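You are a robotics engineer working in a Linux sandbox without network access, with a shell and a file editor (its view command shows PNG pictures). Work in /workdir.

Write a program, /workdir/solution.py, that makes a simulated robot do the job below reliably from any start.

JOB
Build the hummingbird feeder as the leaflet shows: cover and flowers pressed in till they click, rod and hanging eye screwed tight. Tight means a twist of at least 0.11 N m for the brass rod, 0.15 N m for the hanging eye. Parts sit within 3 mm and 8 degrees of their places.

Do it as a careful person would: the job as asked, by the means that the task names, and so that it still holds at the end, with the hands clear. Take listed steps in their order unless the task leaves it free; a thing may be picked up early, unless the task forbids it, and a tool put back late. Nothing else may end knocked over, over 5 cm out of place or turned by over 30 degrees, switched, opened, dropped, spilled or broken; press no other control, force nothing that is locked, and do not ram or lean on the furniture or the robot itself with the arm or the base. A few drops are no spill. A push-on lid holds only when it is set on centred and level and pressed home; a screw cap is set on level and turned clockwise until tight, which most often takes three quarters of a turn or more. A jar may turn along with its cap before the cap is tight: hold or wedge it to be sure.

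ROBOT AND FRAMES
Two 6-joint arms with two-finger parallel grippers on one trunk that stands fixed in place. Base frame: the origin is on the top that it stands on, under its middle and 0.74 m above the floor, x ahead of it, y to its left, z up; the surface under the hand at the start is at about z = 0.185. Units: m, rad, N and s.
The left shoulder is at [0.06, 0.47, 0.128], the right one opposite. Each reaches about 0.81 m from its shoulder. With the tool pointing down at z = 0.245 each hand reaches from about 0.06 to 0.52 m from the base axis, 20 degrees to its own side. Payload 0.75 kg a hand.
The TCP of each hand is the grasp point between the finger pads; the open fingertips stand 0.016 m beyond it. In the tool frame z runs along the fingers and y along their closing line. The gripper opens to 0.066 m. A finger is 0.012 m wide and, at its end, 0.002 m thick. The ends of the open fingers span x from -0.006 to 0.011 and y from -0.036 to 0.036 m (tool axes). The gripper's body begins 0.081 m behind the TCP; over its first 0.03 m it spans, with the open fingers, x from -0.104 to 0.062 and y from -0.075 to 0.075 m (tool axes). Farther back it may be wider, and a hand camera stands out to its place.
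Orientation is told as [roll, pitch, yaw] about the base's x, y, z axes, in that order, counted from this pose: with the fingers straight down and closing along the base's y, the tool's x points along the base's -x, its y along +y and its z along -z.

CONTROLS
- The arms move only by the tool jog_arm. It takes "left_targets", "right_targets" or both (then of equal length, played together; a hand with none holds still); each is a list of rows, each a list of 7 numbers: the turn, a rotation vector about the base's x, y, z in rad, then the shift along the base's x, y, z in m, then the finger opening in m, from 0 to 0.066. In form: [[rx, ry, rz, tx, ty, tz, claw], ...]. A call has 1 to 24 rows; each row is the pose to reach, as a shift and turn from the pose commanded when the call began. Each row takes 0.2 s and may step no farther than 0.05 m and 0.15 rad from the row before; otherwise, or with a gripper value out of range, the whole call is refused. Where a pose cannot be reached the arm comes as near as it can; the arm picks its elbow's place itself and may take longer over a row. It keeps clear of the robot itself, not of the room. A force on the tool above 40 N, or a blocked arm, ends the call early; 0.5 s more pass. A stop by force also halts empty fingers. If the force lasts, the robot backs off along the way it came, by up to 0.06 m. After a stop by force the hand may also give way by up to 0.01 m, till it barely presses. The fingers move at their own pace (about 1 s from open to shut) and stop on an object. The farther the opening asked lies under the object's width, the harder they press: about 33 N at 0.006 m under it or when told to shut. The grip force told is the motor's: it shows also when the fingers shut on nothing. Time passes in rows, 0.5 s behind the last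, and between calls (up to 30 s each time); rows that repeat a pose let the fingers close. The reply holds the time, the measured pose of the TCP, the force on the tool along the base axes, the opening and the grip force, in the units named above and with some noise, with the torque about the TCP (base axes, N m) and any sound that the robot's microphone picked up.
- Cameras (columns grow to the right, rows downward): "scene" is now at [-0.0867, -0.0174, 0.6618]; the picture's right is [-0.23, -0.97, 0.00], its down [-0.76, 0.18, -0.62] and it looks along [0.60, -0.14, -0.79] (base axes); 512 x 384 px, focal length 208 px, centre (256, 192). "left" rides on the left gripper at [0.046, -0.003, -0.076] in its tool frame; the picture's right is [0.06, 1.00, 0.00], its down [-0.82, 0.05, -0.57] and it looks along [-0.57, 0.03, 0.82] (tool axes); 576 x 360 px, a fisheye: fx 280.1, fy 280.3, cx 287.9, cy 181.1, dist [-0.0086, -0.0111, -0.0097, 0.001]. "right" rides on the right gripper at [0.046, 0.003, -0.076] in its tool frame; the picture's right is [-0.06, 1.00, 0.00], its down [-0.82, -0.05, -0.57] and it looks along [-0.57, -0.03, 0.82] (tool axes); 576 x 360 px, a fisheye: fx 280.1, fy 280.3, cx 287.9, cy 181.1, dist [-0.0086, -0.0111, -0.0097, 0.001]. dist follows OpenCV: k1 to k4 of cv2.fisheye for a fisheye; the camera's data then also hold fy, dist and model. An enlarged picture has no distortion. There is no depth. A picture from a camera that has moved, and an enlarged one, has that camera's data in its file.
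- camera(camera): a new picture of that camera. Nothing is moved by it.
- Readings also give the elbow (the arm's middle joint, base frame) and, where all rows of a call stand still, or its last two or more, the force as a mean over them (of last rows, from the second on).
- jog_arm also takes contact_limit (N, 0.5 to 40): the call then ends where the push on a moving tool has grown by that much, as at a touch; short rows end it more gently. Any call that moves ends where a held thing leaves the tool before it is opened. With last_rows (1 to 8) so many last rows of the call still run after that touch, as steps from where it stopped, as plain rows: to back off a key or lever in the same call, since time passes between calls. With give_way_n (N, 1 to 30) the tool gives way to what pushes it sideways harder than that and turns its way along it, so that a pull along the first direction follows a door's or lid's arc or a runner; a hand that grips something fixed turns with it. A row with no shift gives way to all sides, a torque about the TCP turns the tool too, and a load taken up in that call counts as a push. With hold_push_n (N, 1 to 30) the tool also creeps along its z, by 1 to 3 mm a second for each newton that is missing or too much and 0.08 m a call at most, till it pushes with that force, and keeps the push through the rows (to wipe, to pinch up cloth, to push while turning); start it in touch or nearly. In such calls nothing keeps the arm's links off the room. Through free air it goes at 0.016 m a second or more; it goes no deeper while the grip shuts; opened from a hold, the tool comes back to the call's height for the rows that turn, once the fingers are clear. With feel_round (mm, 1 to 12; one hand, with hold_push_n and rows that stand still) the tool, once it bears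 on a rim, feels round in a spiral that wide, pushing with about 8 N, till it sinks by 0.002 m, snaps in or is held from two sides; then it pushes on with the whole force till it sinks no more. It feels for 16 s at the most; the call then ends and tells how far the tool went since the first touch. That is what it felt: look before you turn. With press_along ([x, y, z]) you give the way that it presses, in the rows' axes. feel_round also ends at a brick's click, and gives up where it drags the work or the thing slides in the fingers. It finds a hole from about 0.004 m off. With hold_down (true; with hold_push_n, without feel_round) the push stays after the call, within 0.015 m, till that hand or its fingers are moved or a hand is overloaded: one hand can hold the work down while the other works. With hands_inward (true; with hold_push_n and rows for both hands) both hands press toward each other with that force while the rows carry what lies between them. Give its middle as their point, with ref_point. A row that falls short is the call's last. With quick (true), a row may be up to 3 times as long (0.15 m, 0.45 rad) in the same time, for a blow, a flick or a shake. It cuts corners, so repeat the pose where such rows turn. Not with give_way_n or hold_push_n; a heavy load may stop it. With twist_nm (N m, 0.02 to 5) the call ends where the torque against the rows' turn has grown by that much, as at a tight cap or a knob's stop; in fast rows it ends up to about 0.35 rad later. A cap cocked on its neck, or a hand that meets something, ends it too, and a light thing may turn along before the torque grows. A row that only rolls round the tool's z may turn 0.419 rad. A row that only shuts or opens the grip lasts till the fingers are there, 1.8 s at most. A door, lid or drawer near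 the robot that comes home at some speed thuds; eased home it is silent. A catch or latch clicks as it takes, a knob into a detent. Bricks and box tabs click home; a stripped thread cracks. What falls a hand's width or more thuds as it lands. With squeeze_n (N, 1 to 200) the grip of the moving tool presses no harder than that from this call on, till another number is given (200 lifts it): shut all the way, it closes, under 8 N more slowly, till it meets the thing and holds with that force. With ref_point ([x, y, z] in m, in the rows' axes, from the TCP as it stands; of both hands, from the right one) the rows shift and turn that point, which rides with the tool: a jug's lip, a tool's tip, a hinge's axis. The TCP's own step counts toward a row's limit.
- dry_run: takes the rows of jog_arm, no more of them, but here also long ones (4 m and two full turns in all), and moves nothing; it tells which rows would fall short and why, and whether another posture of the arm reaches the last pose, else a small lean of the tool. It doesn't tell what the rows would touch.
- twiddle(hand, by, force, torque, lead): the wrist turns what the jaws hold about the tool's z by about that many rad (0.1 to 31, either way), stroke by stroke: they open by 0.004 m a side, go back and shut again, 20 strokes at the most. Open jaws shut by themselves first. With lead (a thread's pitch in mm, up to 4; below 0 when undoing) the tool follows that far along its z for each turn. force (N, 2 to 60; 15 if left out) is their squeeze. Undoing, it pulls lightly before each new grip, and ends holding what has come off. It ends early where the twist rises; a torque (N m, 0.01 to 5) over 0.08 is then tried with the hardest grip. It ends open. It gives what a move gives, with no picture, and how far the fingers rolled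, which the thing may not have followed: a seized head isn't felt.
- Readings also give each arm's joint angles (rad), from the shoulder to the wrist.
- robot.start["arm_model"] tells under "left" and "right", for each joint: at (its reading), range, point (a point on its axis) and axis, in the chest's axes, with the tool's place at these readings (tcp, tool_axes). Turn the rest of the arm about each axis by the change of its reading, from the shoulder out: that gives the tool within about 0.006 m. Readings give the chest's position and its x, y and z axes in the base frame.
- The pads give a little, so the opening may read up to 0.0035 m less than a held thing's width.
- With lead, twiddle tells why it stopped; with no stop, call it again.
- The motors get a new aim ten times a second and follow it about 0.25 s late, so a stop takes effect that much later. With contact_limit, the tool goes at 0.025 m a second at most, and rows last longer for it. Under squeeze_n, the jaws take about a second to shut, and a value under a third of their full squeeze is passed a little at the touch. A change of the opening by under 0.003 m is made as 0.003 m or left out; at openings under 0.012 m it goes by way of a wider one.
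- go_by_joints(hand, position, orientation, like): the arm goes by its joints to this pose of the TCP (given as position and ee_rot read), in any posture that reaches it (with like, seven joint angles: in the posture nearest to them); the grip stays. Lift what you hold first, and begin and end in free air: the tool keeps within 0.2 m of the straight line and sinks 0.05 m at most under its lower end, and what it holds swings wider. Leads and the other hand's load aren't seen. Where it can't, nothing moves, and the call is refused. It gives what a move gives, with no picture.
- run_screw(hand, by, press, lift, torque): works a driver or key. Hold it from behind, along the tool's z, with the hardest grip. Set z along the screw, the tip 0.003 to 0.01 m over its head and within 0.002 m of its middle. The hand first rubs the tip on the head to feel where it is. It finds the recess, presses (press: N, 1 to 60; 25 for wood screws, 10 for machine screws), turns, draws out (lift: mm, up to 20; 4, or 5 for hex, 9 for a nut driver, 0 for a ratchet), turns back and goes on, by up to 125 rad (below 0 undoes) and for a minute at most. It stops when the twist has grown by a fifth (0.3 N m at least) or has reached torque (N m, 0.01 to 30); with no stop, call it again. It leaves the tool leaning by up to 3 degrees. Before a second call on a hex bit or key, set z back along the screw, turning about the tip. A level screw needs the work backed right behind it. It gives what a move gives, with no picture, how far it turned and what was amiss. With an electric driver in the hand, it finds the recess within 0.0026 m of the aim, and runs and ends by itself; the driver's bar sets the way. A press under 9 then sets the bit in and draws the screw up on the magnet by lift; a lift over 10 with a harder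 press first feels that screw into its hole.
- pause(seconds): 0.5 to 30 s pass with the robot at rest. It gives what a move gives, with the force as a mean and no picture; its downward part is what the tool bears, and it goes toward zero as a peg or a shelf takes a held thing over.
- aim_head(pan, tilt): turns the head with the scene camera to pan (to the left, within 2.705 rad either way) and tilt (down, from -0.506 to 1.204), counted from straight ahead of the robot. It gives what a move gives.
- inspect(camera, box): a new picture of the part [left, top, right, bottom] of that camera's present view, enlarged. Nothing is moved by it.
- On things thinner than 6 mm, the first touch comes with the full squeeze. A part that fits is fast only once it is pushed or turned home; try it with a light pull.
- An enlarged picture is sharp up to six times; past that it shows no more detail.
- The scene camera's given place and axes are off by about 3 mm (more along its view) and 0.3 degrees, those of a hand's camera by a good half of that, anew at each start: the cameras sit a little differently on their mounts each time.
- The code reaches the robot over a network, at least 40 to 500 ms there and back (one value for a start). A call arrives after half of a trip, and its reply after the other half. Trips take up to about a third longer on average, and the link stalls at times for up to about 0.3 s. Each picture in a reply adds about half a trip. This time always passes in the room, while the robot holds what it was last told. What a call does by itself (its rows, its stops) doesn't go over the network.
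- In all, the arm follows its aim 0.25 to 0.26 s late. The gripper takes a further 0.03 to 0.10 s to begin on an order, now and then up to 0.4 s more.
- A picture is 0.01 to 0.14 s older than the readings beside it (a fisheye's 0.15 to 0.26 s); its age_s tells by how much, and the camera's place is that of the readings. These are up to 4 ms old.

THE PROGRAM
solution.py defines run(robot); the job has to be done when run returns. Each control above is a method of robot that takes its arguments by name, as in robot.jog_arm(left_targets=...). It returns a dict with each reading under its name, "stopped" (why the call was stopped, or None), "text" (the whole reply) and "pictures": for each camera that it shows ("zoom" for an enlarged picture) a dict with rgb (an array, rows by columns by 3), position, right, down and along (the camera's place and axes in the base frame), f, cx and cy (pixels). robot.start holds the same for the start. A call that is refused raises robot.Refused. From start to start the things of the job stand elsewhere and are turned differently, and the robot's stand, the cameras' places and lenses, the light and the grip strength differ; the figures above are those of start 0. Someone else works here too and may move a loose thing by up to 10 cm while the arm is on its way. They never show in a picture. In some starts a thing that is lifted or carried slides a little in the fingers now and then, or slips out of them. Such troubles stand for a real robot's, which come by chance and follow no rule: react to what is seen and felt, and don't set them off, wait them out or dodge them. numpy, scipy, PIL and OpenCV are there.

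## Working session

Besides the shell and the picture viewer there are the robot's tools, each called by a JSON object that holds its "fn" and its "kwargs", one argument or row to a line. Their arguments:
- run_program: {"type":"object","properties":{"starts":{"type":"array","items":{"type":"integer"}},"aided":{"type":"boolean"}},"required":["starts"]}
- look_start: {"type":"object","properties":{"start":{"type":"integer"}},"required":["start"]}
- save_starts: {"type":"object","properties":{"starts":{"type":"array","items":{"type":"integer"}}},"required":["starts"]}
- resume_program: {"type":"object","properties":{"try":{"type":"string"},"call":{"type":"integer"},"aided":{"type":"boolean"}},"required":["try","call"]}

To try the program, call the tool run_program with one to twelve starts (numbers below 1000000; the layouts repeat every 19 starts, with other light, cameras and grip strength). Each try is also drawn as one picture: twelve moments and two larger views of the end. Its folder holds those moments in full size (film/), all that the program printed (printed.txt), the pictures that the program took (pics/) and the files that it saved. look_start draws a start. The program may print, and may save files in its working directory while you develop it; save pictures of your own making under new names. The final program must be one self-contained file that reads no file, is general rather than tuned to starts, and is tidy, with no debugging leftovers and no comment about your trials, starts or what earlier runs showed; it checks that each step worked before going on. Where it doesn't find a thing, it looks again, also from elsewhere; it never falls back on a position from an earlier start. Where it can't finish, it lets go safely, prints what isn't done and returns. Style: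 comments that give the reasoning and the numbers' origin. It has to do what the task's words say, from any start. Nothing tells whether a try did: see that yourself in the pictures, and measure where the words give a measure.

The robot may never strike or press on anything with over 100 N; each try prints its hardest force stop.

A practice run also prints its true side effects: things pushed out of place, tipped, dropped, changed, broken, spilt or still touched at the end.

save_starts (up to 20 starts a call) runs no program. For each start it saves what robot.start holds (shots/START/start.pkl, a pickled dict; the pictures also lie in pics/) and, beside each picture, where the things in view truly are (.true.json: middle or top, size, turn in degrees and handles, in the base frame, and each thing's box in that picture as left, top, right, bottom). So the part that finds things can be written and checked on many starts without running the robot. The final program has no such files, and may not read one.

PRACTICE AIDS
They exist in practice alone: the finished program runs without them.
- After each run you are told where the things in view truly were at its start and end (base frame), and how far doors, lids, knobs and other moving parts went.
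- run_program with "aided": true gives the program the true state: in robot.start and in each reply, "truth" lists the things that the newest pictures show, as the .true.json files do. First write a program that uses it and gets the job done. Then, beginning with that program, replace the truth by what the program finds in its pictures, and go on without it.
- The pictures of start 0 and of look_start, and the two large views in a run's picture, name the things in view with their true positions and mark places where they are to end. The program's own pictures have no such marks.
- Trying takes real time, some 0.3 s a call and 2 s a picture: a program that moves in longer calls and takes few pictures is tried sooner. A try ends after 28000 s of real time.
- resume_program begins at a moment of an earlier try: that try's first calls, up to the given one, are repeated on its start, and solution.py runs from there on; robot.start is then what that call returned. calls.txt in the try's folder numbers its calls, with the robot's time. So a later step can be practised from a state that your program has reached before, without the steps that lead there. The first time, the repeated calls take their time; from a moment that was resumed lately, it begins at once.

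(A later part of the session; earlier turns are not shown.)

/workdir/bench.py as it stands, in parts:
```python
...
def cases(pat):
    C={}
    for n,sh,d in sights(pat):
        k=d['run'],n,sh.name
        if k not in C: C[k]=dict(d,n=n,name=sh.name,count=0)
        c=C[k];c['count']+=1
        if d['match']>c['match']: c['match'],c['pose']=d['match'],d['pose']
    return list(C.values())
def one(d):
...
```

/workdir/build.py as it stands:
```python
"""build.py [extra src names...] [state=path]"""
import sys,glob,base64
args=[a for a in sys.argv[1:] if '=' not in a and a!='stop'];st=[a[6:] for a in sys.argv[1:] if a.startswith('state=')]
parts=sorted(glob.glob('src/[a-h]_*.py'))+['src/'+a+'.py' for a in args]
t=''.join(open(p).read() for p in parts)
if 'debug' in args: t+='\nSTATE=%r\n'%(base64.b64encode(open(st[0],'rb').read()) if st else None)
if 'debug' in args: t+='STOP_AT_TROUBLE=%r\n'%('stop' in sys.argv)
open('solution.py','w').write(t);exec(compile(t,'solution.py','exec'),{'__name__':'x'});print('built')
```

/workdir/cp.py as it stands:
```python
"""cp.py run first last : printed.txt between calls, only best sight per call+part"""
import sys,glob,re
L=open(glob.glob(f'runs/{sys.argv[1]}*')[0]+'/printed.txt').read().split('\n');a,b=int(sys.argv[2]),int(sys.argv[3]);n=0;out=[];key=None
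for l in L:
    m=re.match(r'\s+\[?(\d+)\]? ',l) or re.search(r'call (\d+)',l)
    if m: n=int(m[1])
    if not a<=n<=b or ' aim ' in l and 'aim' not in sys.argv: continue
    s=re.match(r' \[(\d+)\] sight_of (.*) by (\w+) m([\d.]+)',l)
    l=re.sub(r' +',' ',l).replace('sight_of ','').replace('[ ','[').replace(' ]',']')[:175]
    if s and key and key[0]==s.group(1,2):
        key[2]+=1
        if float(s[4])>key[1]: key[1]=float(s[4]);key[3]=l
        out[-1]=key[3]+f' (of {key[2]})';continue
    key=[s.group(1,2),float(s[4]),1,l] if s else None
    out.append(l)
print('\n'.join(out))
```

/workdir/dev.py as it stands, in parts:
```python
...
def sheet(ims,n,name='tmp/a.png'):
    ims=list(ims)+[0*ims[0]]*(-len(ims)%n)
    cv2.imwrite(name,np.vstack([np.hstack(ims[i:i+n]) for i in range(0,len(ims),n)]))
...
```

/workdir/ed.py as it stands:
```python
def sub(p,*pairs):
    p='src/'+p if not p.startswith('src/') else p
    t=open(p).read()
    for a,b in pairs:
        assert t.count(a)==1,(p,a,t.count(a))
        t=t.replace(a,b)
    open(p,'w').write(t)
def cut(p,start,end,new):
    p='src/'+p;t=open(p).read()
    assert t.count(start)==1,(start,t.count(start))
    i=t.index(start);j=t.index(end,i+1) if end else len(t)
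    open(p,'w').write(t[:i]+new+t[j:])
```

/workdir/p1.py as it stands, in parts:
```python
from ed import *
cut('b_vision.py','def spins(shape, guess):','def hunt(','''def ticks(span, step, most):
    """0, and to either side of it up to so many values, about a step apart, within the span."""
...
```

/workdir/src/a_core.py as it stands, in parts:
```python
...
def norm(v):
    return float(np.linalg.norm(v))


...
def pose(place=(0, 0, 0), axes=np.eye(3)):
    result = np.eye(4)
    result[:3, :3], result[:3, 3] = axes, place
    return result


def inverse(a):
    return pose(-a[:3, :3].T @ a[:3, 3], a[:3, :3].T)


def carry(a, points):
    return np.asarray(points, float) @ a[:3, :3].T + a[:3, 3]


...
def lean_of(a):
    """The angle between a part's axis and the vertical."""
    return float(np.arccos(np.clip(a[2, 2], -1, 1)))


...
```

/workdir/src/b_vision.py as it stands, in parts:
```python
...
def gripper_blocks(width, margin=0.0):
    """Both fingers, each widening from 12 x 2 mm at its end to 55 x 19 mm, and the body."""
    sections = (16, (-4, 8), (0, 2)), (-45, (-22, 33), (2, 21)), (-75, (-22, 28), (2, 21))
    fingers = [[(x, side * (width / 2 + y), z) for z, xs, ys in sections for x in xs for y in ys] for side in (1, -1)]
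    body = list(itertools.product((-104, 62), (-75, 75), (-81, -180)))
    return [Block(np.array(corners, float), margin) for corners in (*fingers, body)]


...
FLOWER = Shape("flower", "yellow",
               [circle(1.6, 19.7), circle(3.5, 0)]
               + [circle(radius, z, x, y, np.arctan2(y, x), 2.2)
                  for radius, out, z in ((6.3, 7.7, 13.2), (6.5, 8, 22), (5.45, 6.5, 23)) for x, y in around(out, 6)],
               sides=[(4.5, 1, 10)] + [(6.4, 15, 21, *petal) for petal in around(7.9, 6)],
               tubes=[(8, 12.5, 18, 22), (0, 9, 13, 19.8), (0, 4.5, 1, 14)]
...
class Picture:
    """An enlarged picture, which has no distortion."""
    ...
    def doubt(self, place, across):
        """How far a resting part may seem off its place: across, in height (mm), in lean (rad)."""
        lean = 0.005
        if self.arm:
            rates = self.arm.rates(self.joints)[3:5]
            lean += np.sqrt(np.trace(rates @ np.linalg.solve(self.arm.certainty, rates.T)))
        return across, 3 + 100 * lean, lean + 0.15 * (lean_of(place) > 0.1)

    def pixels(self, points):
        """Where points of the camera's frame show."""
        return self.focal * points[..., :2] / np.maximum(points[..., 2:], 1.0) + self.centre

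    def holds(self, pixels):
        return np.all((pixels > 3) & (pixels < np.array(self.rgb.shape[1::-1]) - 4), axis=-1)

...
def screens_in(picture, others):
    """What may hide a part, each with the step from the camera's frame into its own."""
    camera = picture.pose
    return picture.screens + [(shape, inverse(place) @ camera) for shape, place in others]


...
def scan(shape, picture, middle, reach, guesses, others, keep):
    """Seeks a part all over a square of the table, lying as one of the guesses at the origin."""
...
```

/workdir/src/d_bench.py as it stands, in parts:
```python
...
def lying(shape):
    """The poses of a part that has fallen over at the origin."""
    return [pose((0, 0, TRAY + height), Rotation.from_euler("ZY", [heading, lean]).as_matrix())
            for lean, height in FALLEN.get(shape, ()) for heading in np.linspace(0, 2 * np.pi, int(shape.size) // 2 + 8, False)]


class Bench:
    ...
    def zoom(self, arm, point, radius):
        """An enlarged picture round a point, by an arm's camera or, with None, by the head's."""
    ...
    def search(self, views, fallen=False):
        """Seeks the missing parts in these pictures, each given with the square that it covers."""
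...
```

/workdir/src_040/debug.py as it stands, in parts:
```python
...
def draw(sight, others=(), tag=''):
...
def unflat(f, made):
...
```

```bash
cd /workdir; cat > i5.py <<'E'
from bench import *
import bench
ims=[];_l=bench.locate;got=[]
def spy(*a,**k):
    s=_l(*a,**k);got.append((s,a[5]));return s
bench.locate=spy
for a in sys.argv[1:]:
    run,n,nm=a.split(':')
    d=[c for c in cases(run) if c['n']==int(n) and nm in c['name']][0];got.clear();r=one(d);si,oth=max(got,key=lambda g:g[0].match)
    si.picture.screens=screens_in(si.picture,oth);im=draw([si],450);im=np.ascontiguousarray(im[::-1,::-1]);cv2.putText(im,a[4:]+' %.2f'%si.match,(5,20),0,.6,(255,255,255),2);ims.append(im)
    print(a,si.pose[:3,3],np.degrees(si.pose[:2,2]),'guess',d['guess'][:3,3],d['reach'],np.round(d['doubt'],3))
sheet(ims,min(4,len(ims)))
E
python3 i5.py 040_start2:148:basin 040_start2:94:basin 038_start2:91:ring 038_start3:72:ring 038_start2:181:ring 040_start11:355:cover 040_start9:302:cover 040_start4:403:eye;  python3 cp.py 040_start2 140 152 | cut -c1-150
```

```text
040_start2:148:basin [410.59  34.85  -5.16] [ 0.18 -0.41] guess [418.09  35.24  -4.98] 25 [25.    3.87  0.01]
040_start2:94:basin [419.2   35.54  -2.92] [-0.04  0.54] guess [419.62  36.02  -2.43] 20 [15.    4.    0.02]
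038_start2:91:ring [417.16  33.17  -5.36] [-3.36 -4.56] guess [427.92  23.5  -12.74] 6 [4.   4.   0.03]
038_start3:72:ring [402.68 -19.15  -5.06] [-1.15  3.21] guess [405.01 -26.61 -14.08] 6 [4.   4.   0.03]
038_start2:181:ring [406.92  35.12   6.06] [ 0.02 -0.22] guess [404.33  36.49   6.25] 25 [25.    3.81  0.01]
040_start11:355:cover [ 419.39 -344.87   37.61] [0.39 0.91] guess [ 419.19 -345.9    33.96] 8 [4.   6.   0.02]
040_start9:302:cover [ 406.58 -255.     51.72] [-0.38  0.52] guess [ 405.93 -255.02   52.08] 8 [4.   4.   0.08]
040_start4:403:eye [  14.52 -221.4   186.34] [ 0.85 -3.43] guess [  14.63 -220.86  186.04] 8 [4.   4.   0.08]
 [140] perch ring by right m0.53 s0.47 at [417.9 32.7 4.6] moved [-0.1 -0.1 -1.2] [-0.5 0. -0.] (of 21)
 140 insert r tilt4 [425.7 -61.6 36.6] [-0.3 3.8] F [3. 3. 6.] Tz 0.0 roll 0.745 w 4.5 | 410 33 8 y96.0 t1 | 411 34 0 y117.0 t0
 [143] perch ring by right m0.74 s0.52 at [417.8 33.3 2.9] moved [-0.1 0.5 -1.7] [0. -0.2 -0.2]
 [143] basin by right m0.68 s0.44 at [418.1 35.2 -5.] moved [-0.8 1.4 -2.3] [0.5 -0.2 -0.2]
== 3 at call 143
## 4 press on the cover call 143 t 256.3
 [148] basin by left m0.52 s0.83 at [410.6 34.8 -5.2] moved [-7.5 -0.4 -0.2] [0.4 0.2 0.5]
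 [149] basin by left m0.82 s0.77 at [408.8 36.7 0.3] moved [-1.7 2.3 5.3] [-0. -0. -0.]
 [150] perch ring by head m0.71 s0.81 at [411.6 37.3 7.] moved [2.8 0.6 -0.] [0. 0. -0.1]
```

View /workdir/tmp/a.png

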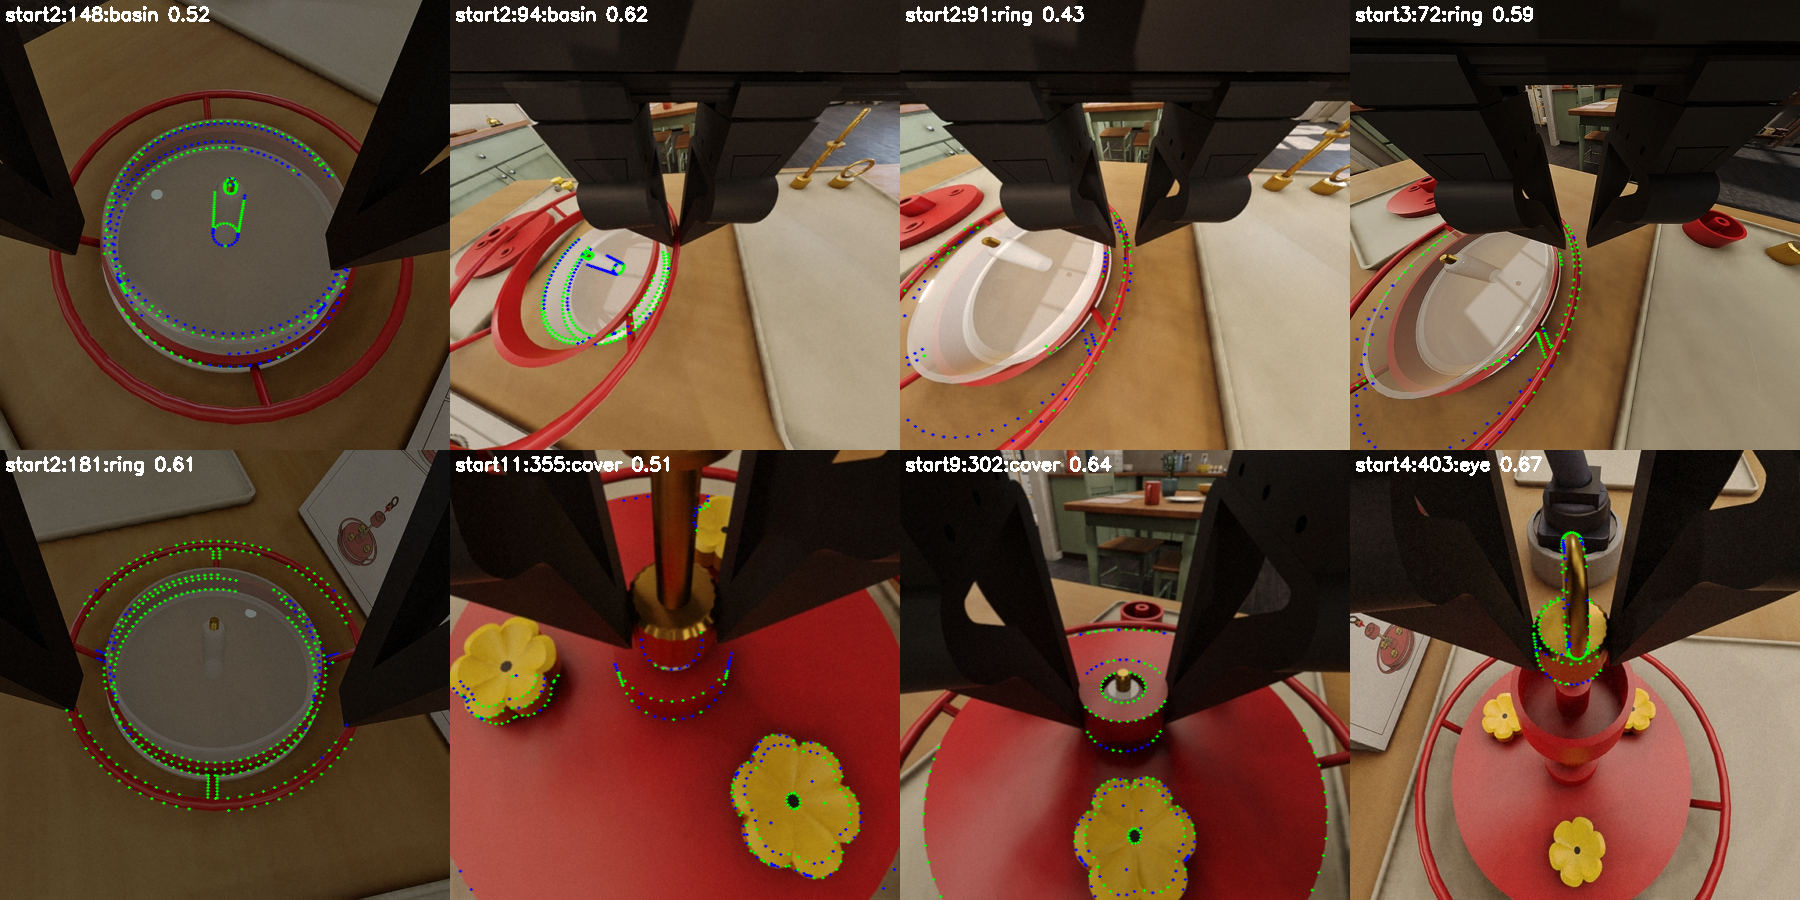

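```bash
cd /workdir; python3 - <<'E'
from ed import *
sub('b_vision.py',('return across, 3 + 100 * lean,','return across, 6 + 100 * lean,'))
E
python3 build.py debug; ls runs/040_start9/pics | grep png | head -60 | tr '\n' ' '; cat > rp.py <<'E'
"""replay helpers: job from a checkpoint, pictures from a run"""
from dev import *
import json,zlib,solution as S
def load(run,i):
    n,start,f=pickle.loads(zlib.decompress(open(f'runs/{run}/state_{i}.bin','rb').read()))
    class R: pass
    S.SPY=R();S.SPY.start=start;job=S.unflat(f,{});S.SPY=None
    return job
def calls(run):
    return {e[0]:e for e in pickle.load(open(f'runs/{run}/log.pkl','rb')) if e[1]!='sight'}
def picture(job,run,f,side):
    d=json.load(open(f[:-4]+'.json'));d['rgb']=cv2.imread(f)[...,::-1].copy()
    arm=job.arms[side=='right'] if side!='scene' else None;p=Picture(d,arm,[])
    if arm: p.screens=[(b,arm.mount) for b in gripper_blocks(66,1.5)[:2]]
    return p
E
python3 - <<'E'
from rp import *
C=calls('040_start9')
print([(n,e[2]['camera']) for n,e in C.items() if e[1]=='inspect' and n<90])
print([(t['name'],t['centre'],t['yaw'],t['tilt']) for t in C[26][3]['truth'] if 'flower p' in t['name']])
print([(p.shape.name,p.place) for p in load('040_start9',0).parts])
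E
```

```text
built
000_left.png 000_right.png 000_scene.png 009_scene.png 011_scene.png 012_zoom.png 013_zoom.png 014_zoom.png 018_zoom.png 019_zoom.png 025_zoom.png 026_zoom.png 029_zoom.png 030_zoom.png 032_zoom.png 033_zoom.png 034_zoom.png 035_zoom.png 041_zoom.png 042_zoom.png 044_zoom.png 045_zoom.png 046_zoom.png 047_zoom.png 057_zoom.png 058_zoom.png 059_zoom.png 063_zoom.png 064_zoom.png 065_zoom.png 066_zoom.png 067_zoom.png 068_zoom.png 074_zoom.png 075_zoom.png 076_zoom.png 078_zoom.png 079_zoom.png 080_zoom.png 090_zoom.png 091_zoom.png 092_zoom.png 095_zoom.png 096_zoom.png 098_zoom.png 099_zoom.png 100_zoom.png 101_zoom.png 107_zoom.png 108_zoom.png 114_zoom.png 115_zoom.png 118_zoom.png 121_zoom.png 131_zoom.png 135_zoom.png 139_zoom.png 145_zoom.png 148_zoom.png 154_zoom.png [(11, 'scene'), (12, 'scene'), (13, 'scene'), (16, 'right'), (17, 'right'), (22, 'left'), (23, 'left'), (26, 'left'), (27, 'left'), (28, 'left'), (29, 'left'), (30, 'left'), (31, 'left'), (36, 'right'), (37, 'right'), (38, 'right'), (39, 'right'), (40, 'right'), (41, 'right'), (49, 'scene'), (50, 'scene'), (51, 'scene'), (54, 'left'), (55, 'left'), (56, 'left'), (57, 'left'), (58, 'left'), (59, 'left'), (64, 'right'), (65, 'right'), (66, 'right'), (67, 'right'), (68, 'right'), (69, 'right'), (77, 'scene'), (78, 'scene'), (79, 'scene'), (82, 'left'), (83, 'left'), (84, 'left'), (85, 'left'), (86, 'left'), (87, 'left')]
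[('flower port', [0.595, 0.216, 0.019], 93.0, 0), ('flower port', [0.592, 0.276, 0.019], 93.0, 0), ('flower port', [0.586, 0.403, 0.01], 11.0, 52)]
[('basin', array([558.88,  16.93,  -1.92])), ('perch ring', array([ 407.29, -252.81,    1.58])), ('cover', array([427.63, 270.06,   1.75])), ('flower', array([    0.,     0., -1000.])), ('flower', array([585.15, 277.45,   6.23])), ('flower', array([589.47, 217.89,   5.2 ])), ('brass rod', array([ 576.38, -267.18,    1.19])), ('moat cup', array([ 574.84, -195.1 ,   -0.23])), ('hanging eye', array([ 573.87, -326.58,    2.25]))]
```

```bash
cd /workdir; cat > i6.py <<'E'
from rp import *
run='040_start9';job=load(run,1);C=calls(run)
ns=[n for n,e in C.items() if e[1]=='inspect'];fs=sorted(glob.glob(f'runs/{run}/pics/*zoom.png'));F=dict(zip(ns,fs))
ims=[]
for n in (26,27,28,54,56,82,84,87):
    p=picture(job,run,F[n],'left');u=p.pixels(carry(inverse(p.pose),(586,403,10)))
    if not p.holds(u): print(n,'out',u);continue
    t=time.time();S_=scan(FLOWER,p,np.array([586,403,0.]),0,lying(FLOWER),[],3)
    print(n,u,'f/d %.1f'%(p.focal/norm(p.pose[:3,3]-(586,403,10))),[(round(s.match,2),s.pose[:3,3].round(),round(np.degrees(lean_of(s.pose)))) for s in S_],round(time.time()-t,1))
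    im=draw(S_[:1],576)[::-1,::-1];a,b=np.clip(u.astype(int)-75,0,426);ims.append(cv2.resize(np.ascontiguousarray(im[b:b+150,a:a+150]),(300,300)))
sheet(ims,len(ims));print(job.middle)
E
python3 i6.py
```

```text
26 out [676.69 159.19]
27 out [1014.97   29.41]
28 [239.24 326.44] f/d 1.3 [] 0.0Traceback (most recent call last):
  File "/workdir/i6.py", line 10, in <module>
    im=draw(S_[:1],576)[::-1,::-1];a,b=np.clip(u.astype(int)-75,0,426);ims.append(cv2.resize(np.ascontiguousarray(im[b:b+150,a:a+150]),(300,300)))
       ~~~~^^^^^^^^^^^^
  File "/workdir/dev.py", line 16, in draw
    pic=sights[0].picture;im=cv2.resize(pic.rgb[...,::-1],(size,size),interpolation=cv2.INTER_CUBIC);k=size/pic.rgb.shape[0]
        ~~~~~~^^^
IndexError: list index out of range
```

View /workdir/tmp/a.png

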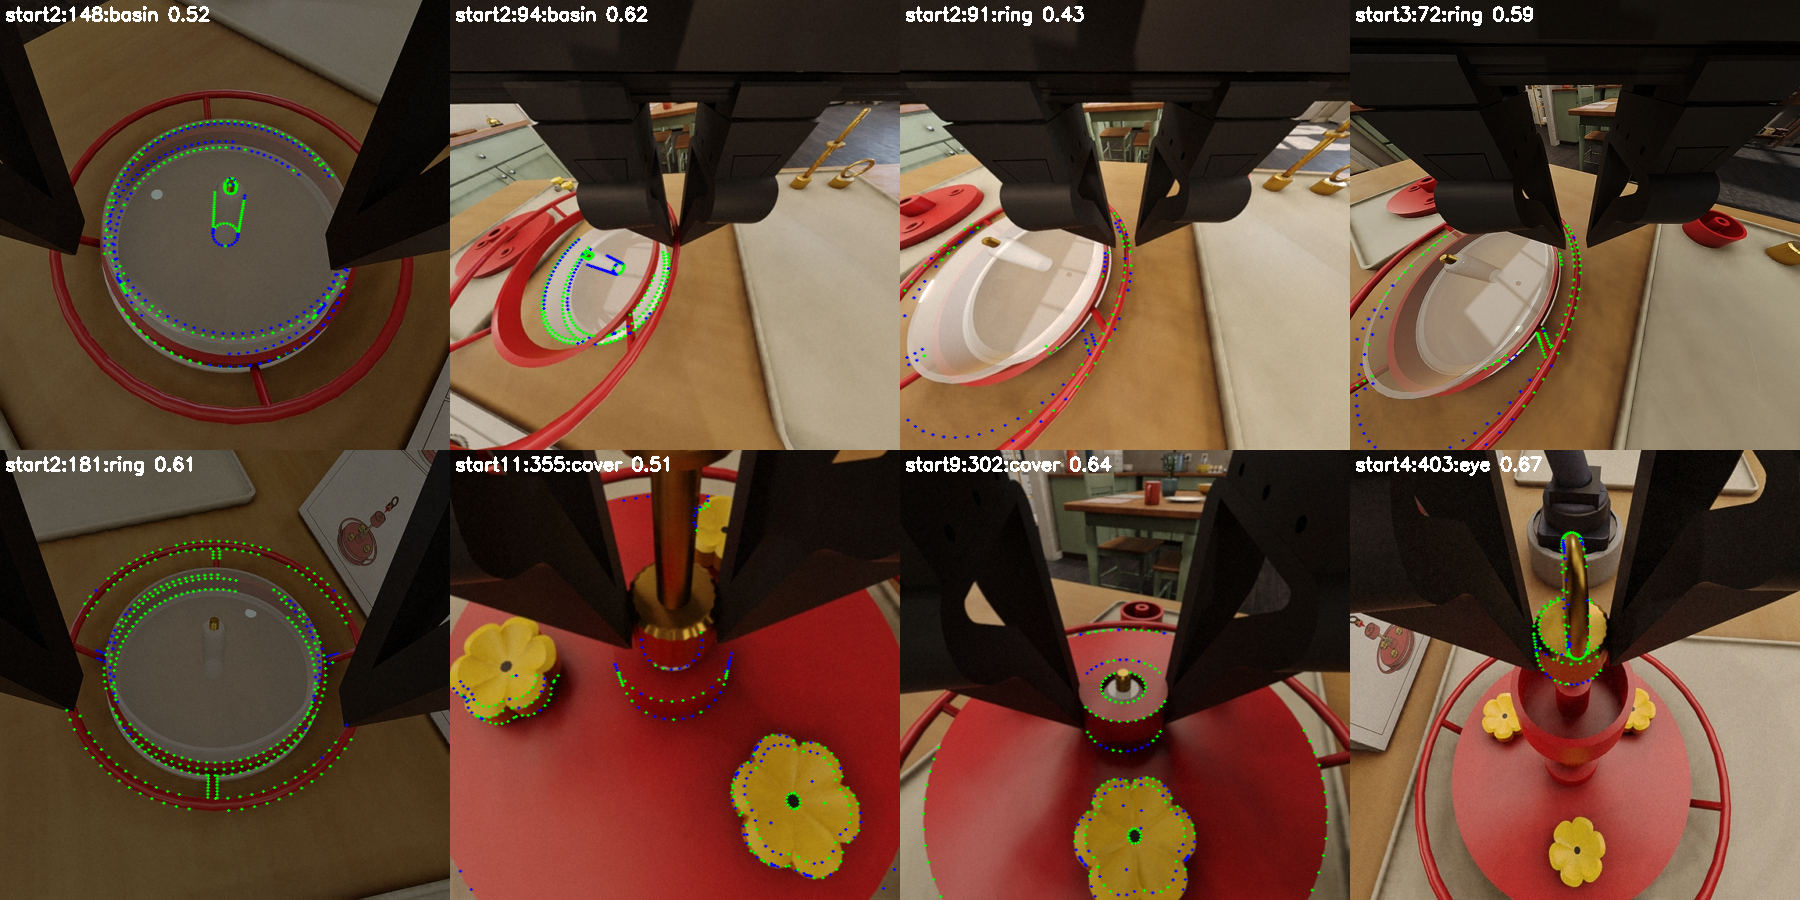

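```bash
cd /workdir; cat > tq.py <<'E'
import pickle,glob,sys,re,numpy as np
for f in sorted(sum([glob.glob(f'runs/{a}*/log.pkl') for a in sys.argv[1:]],[])):
    out=[];prev=None
    for e in pickle.load(open(f,'rb')):
        if e[1]!='jog_arm' or 'right_targets' not in e[2]: continue
        r=e[3]
        if 'twist_nm' in e[2] and r['stopped']:
            m=re.search(r'grew by ([\d.]+)',r['stopped'])
            out.append('[%d lim%.2f Tz %.2f>%.2f d%.2f F%.0f %s]'%(e[0],e[2]['twist_nm'],prev['right_ft_torque'][2],r['right_ft_torque'][2],abs(r['right_joint angles'][6]-prev['right_joint angles'][6]),r['right_contact_force'][2],m and m[1]));last=r['stopped']
        prev=r
    print(f.split('/')[1],' '.join(out))
print(last)
E
python3 tq.py 038_start1 040
```

```text
038_start1 [376 lim0.16 Tz 0.05>-0.22 d0.87 F3 None] [378 lim0.16 Tz -0.13>-0.17 d0.08 F-0 None] [533 lim0.20 Tz 0.01>-0.15 d2.07 F6 None] [535 lim0.20 Tz -0.06>-0.26 d0.06 F4 None]
040_start0 [411 lim0.16 Tz 0.05>-0.20 d0.46 F2 None] [414 lim0.16 Tz -0.19>-0.16 d0.13 F1 None] [629 lim0.20 Tz 0.02>-0.17 d1.82 F-1 None] [632 lim0.20 Tz -0.07>-0.23 d0.09 F0 None]
040_start11 [480 lim0.16 Tz 0.01>-0.20 d0.72 F-0 None] [483 lim0.16 Tz -0.09>-0.05 d0.18 F0 None] [635 lim0.20 Tz -0.01>-0.20 d2.08 F1 None] [639 lim0.20 Tz -0.11>-0.15 d0.09 F-1 None]
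040_start2 [450 lim0.16 Tz -0.04>-0.16 d0.78 F-1 None] [453 lim0.16 Tz -0.13>-0.13 d0.05 F0 None] [627 lim0.20 Tz 0.02>-0.13 d2.06 F0 None] [631 lim0.20 Tz -0.06>-0.20 d0.06 F0 None]
040_start3 
040_start4 [331 lim0.16 Tz -0.02>-0.22 d0.28 F0 None] [334 lim0.16 Tz -0.21>-0.22 d0.18 F-0 None] [498 lim0.20 Tz 0.02>-0.28 d2.06 F-0 None] [501 lim0.20 Tz -0.18>-0.24 d0.08 F0 None]
040_start9 [436 lim0.16 Tz 0.02>-0.08 d0.18 F-0 None] [439 lim0.16 Tz 0.02>-0.09 d0.03 F-1 None] [602 lim0.20 Tz 0.02>-0.21 d1.82 F-0 None] [605 lim0.20 Tz -0.06>-0.23 d0.06 F0 None]
stopped in row 3 (right hand): the torque grew by the amount asked; the commanded pose is now the measured one
```

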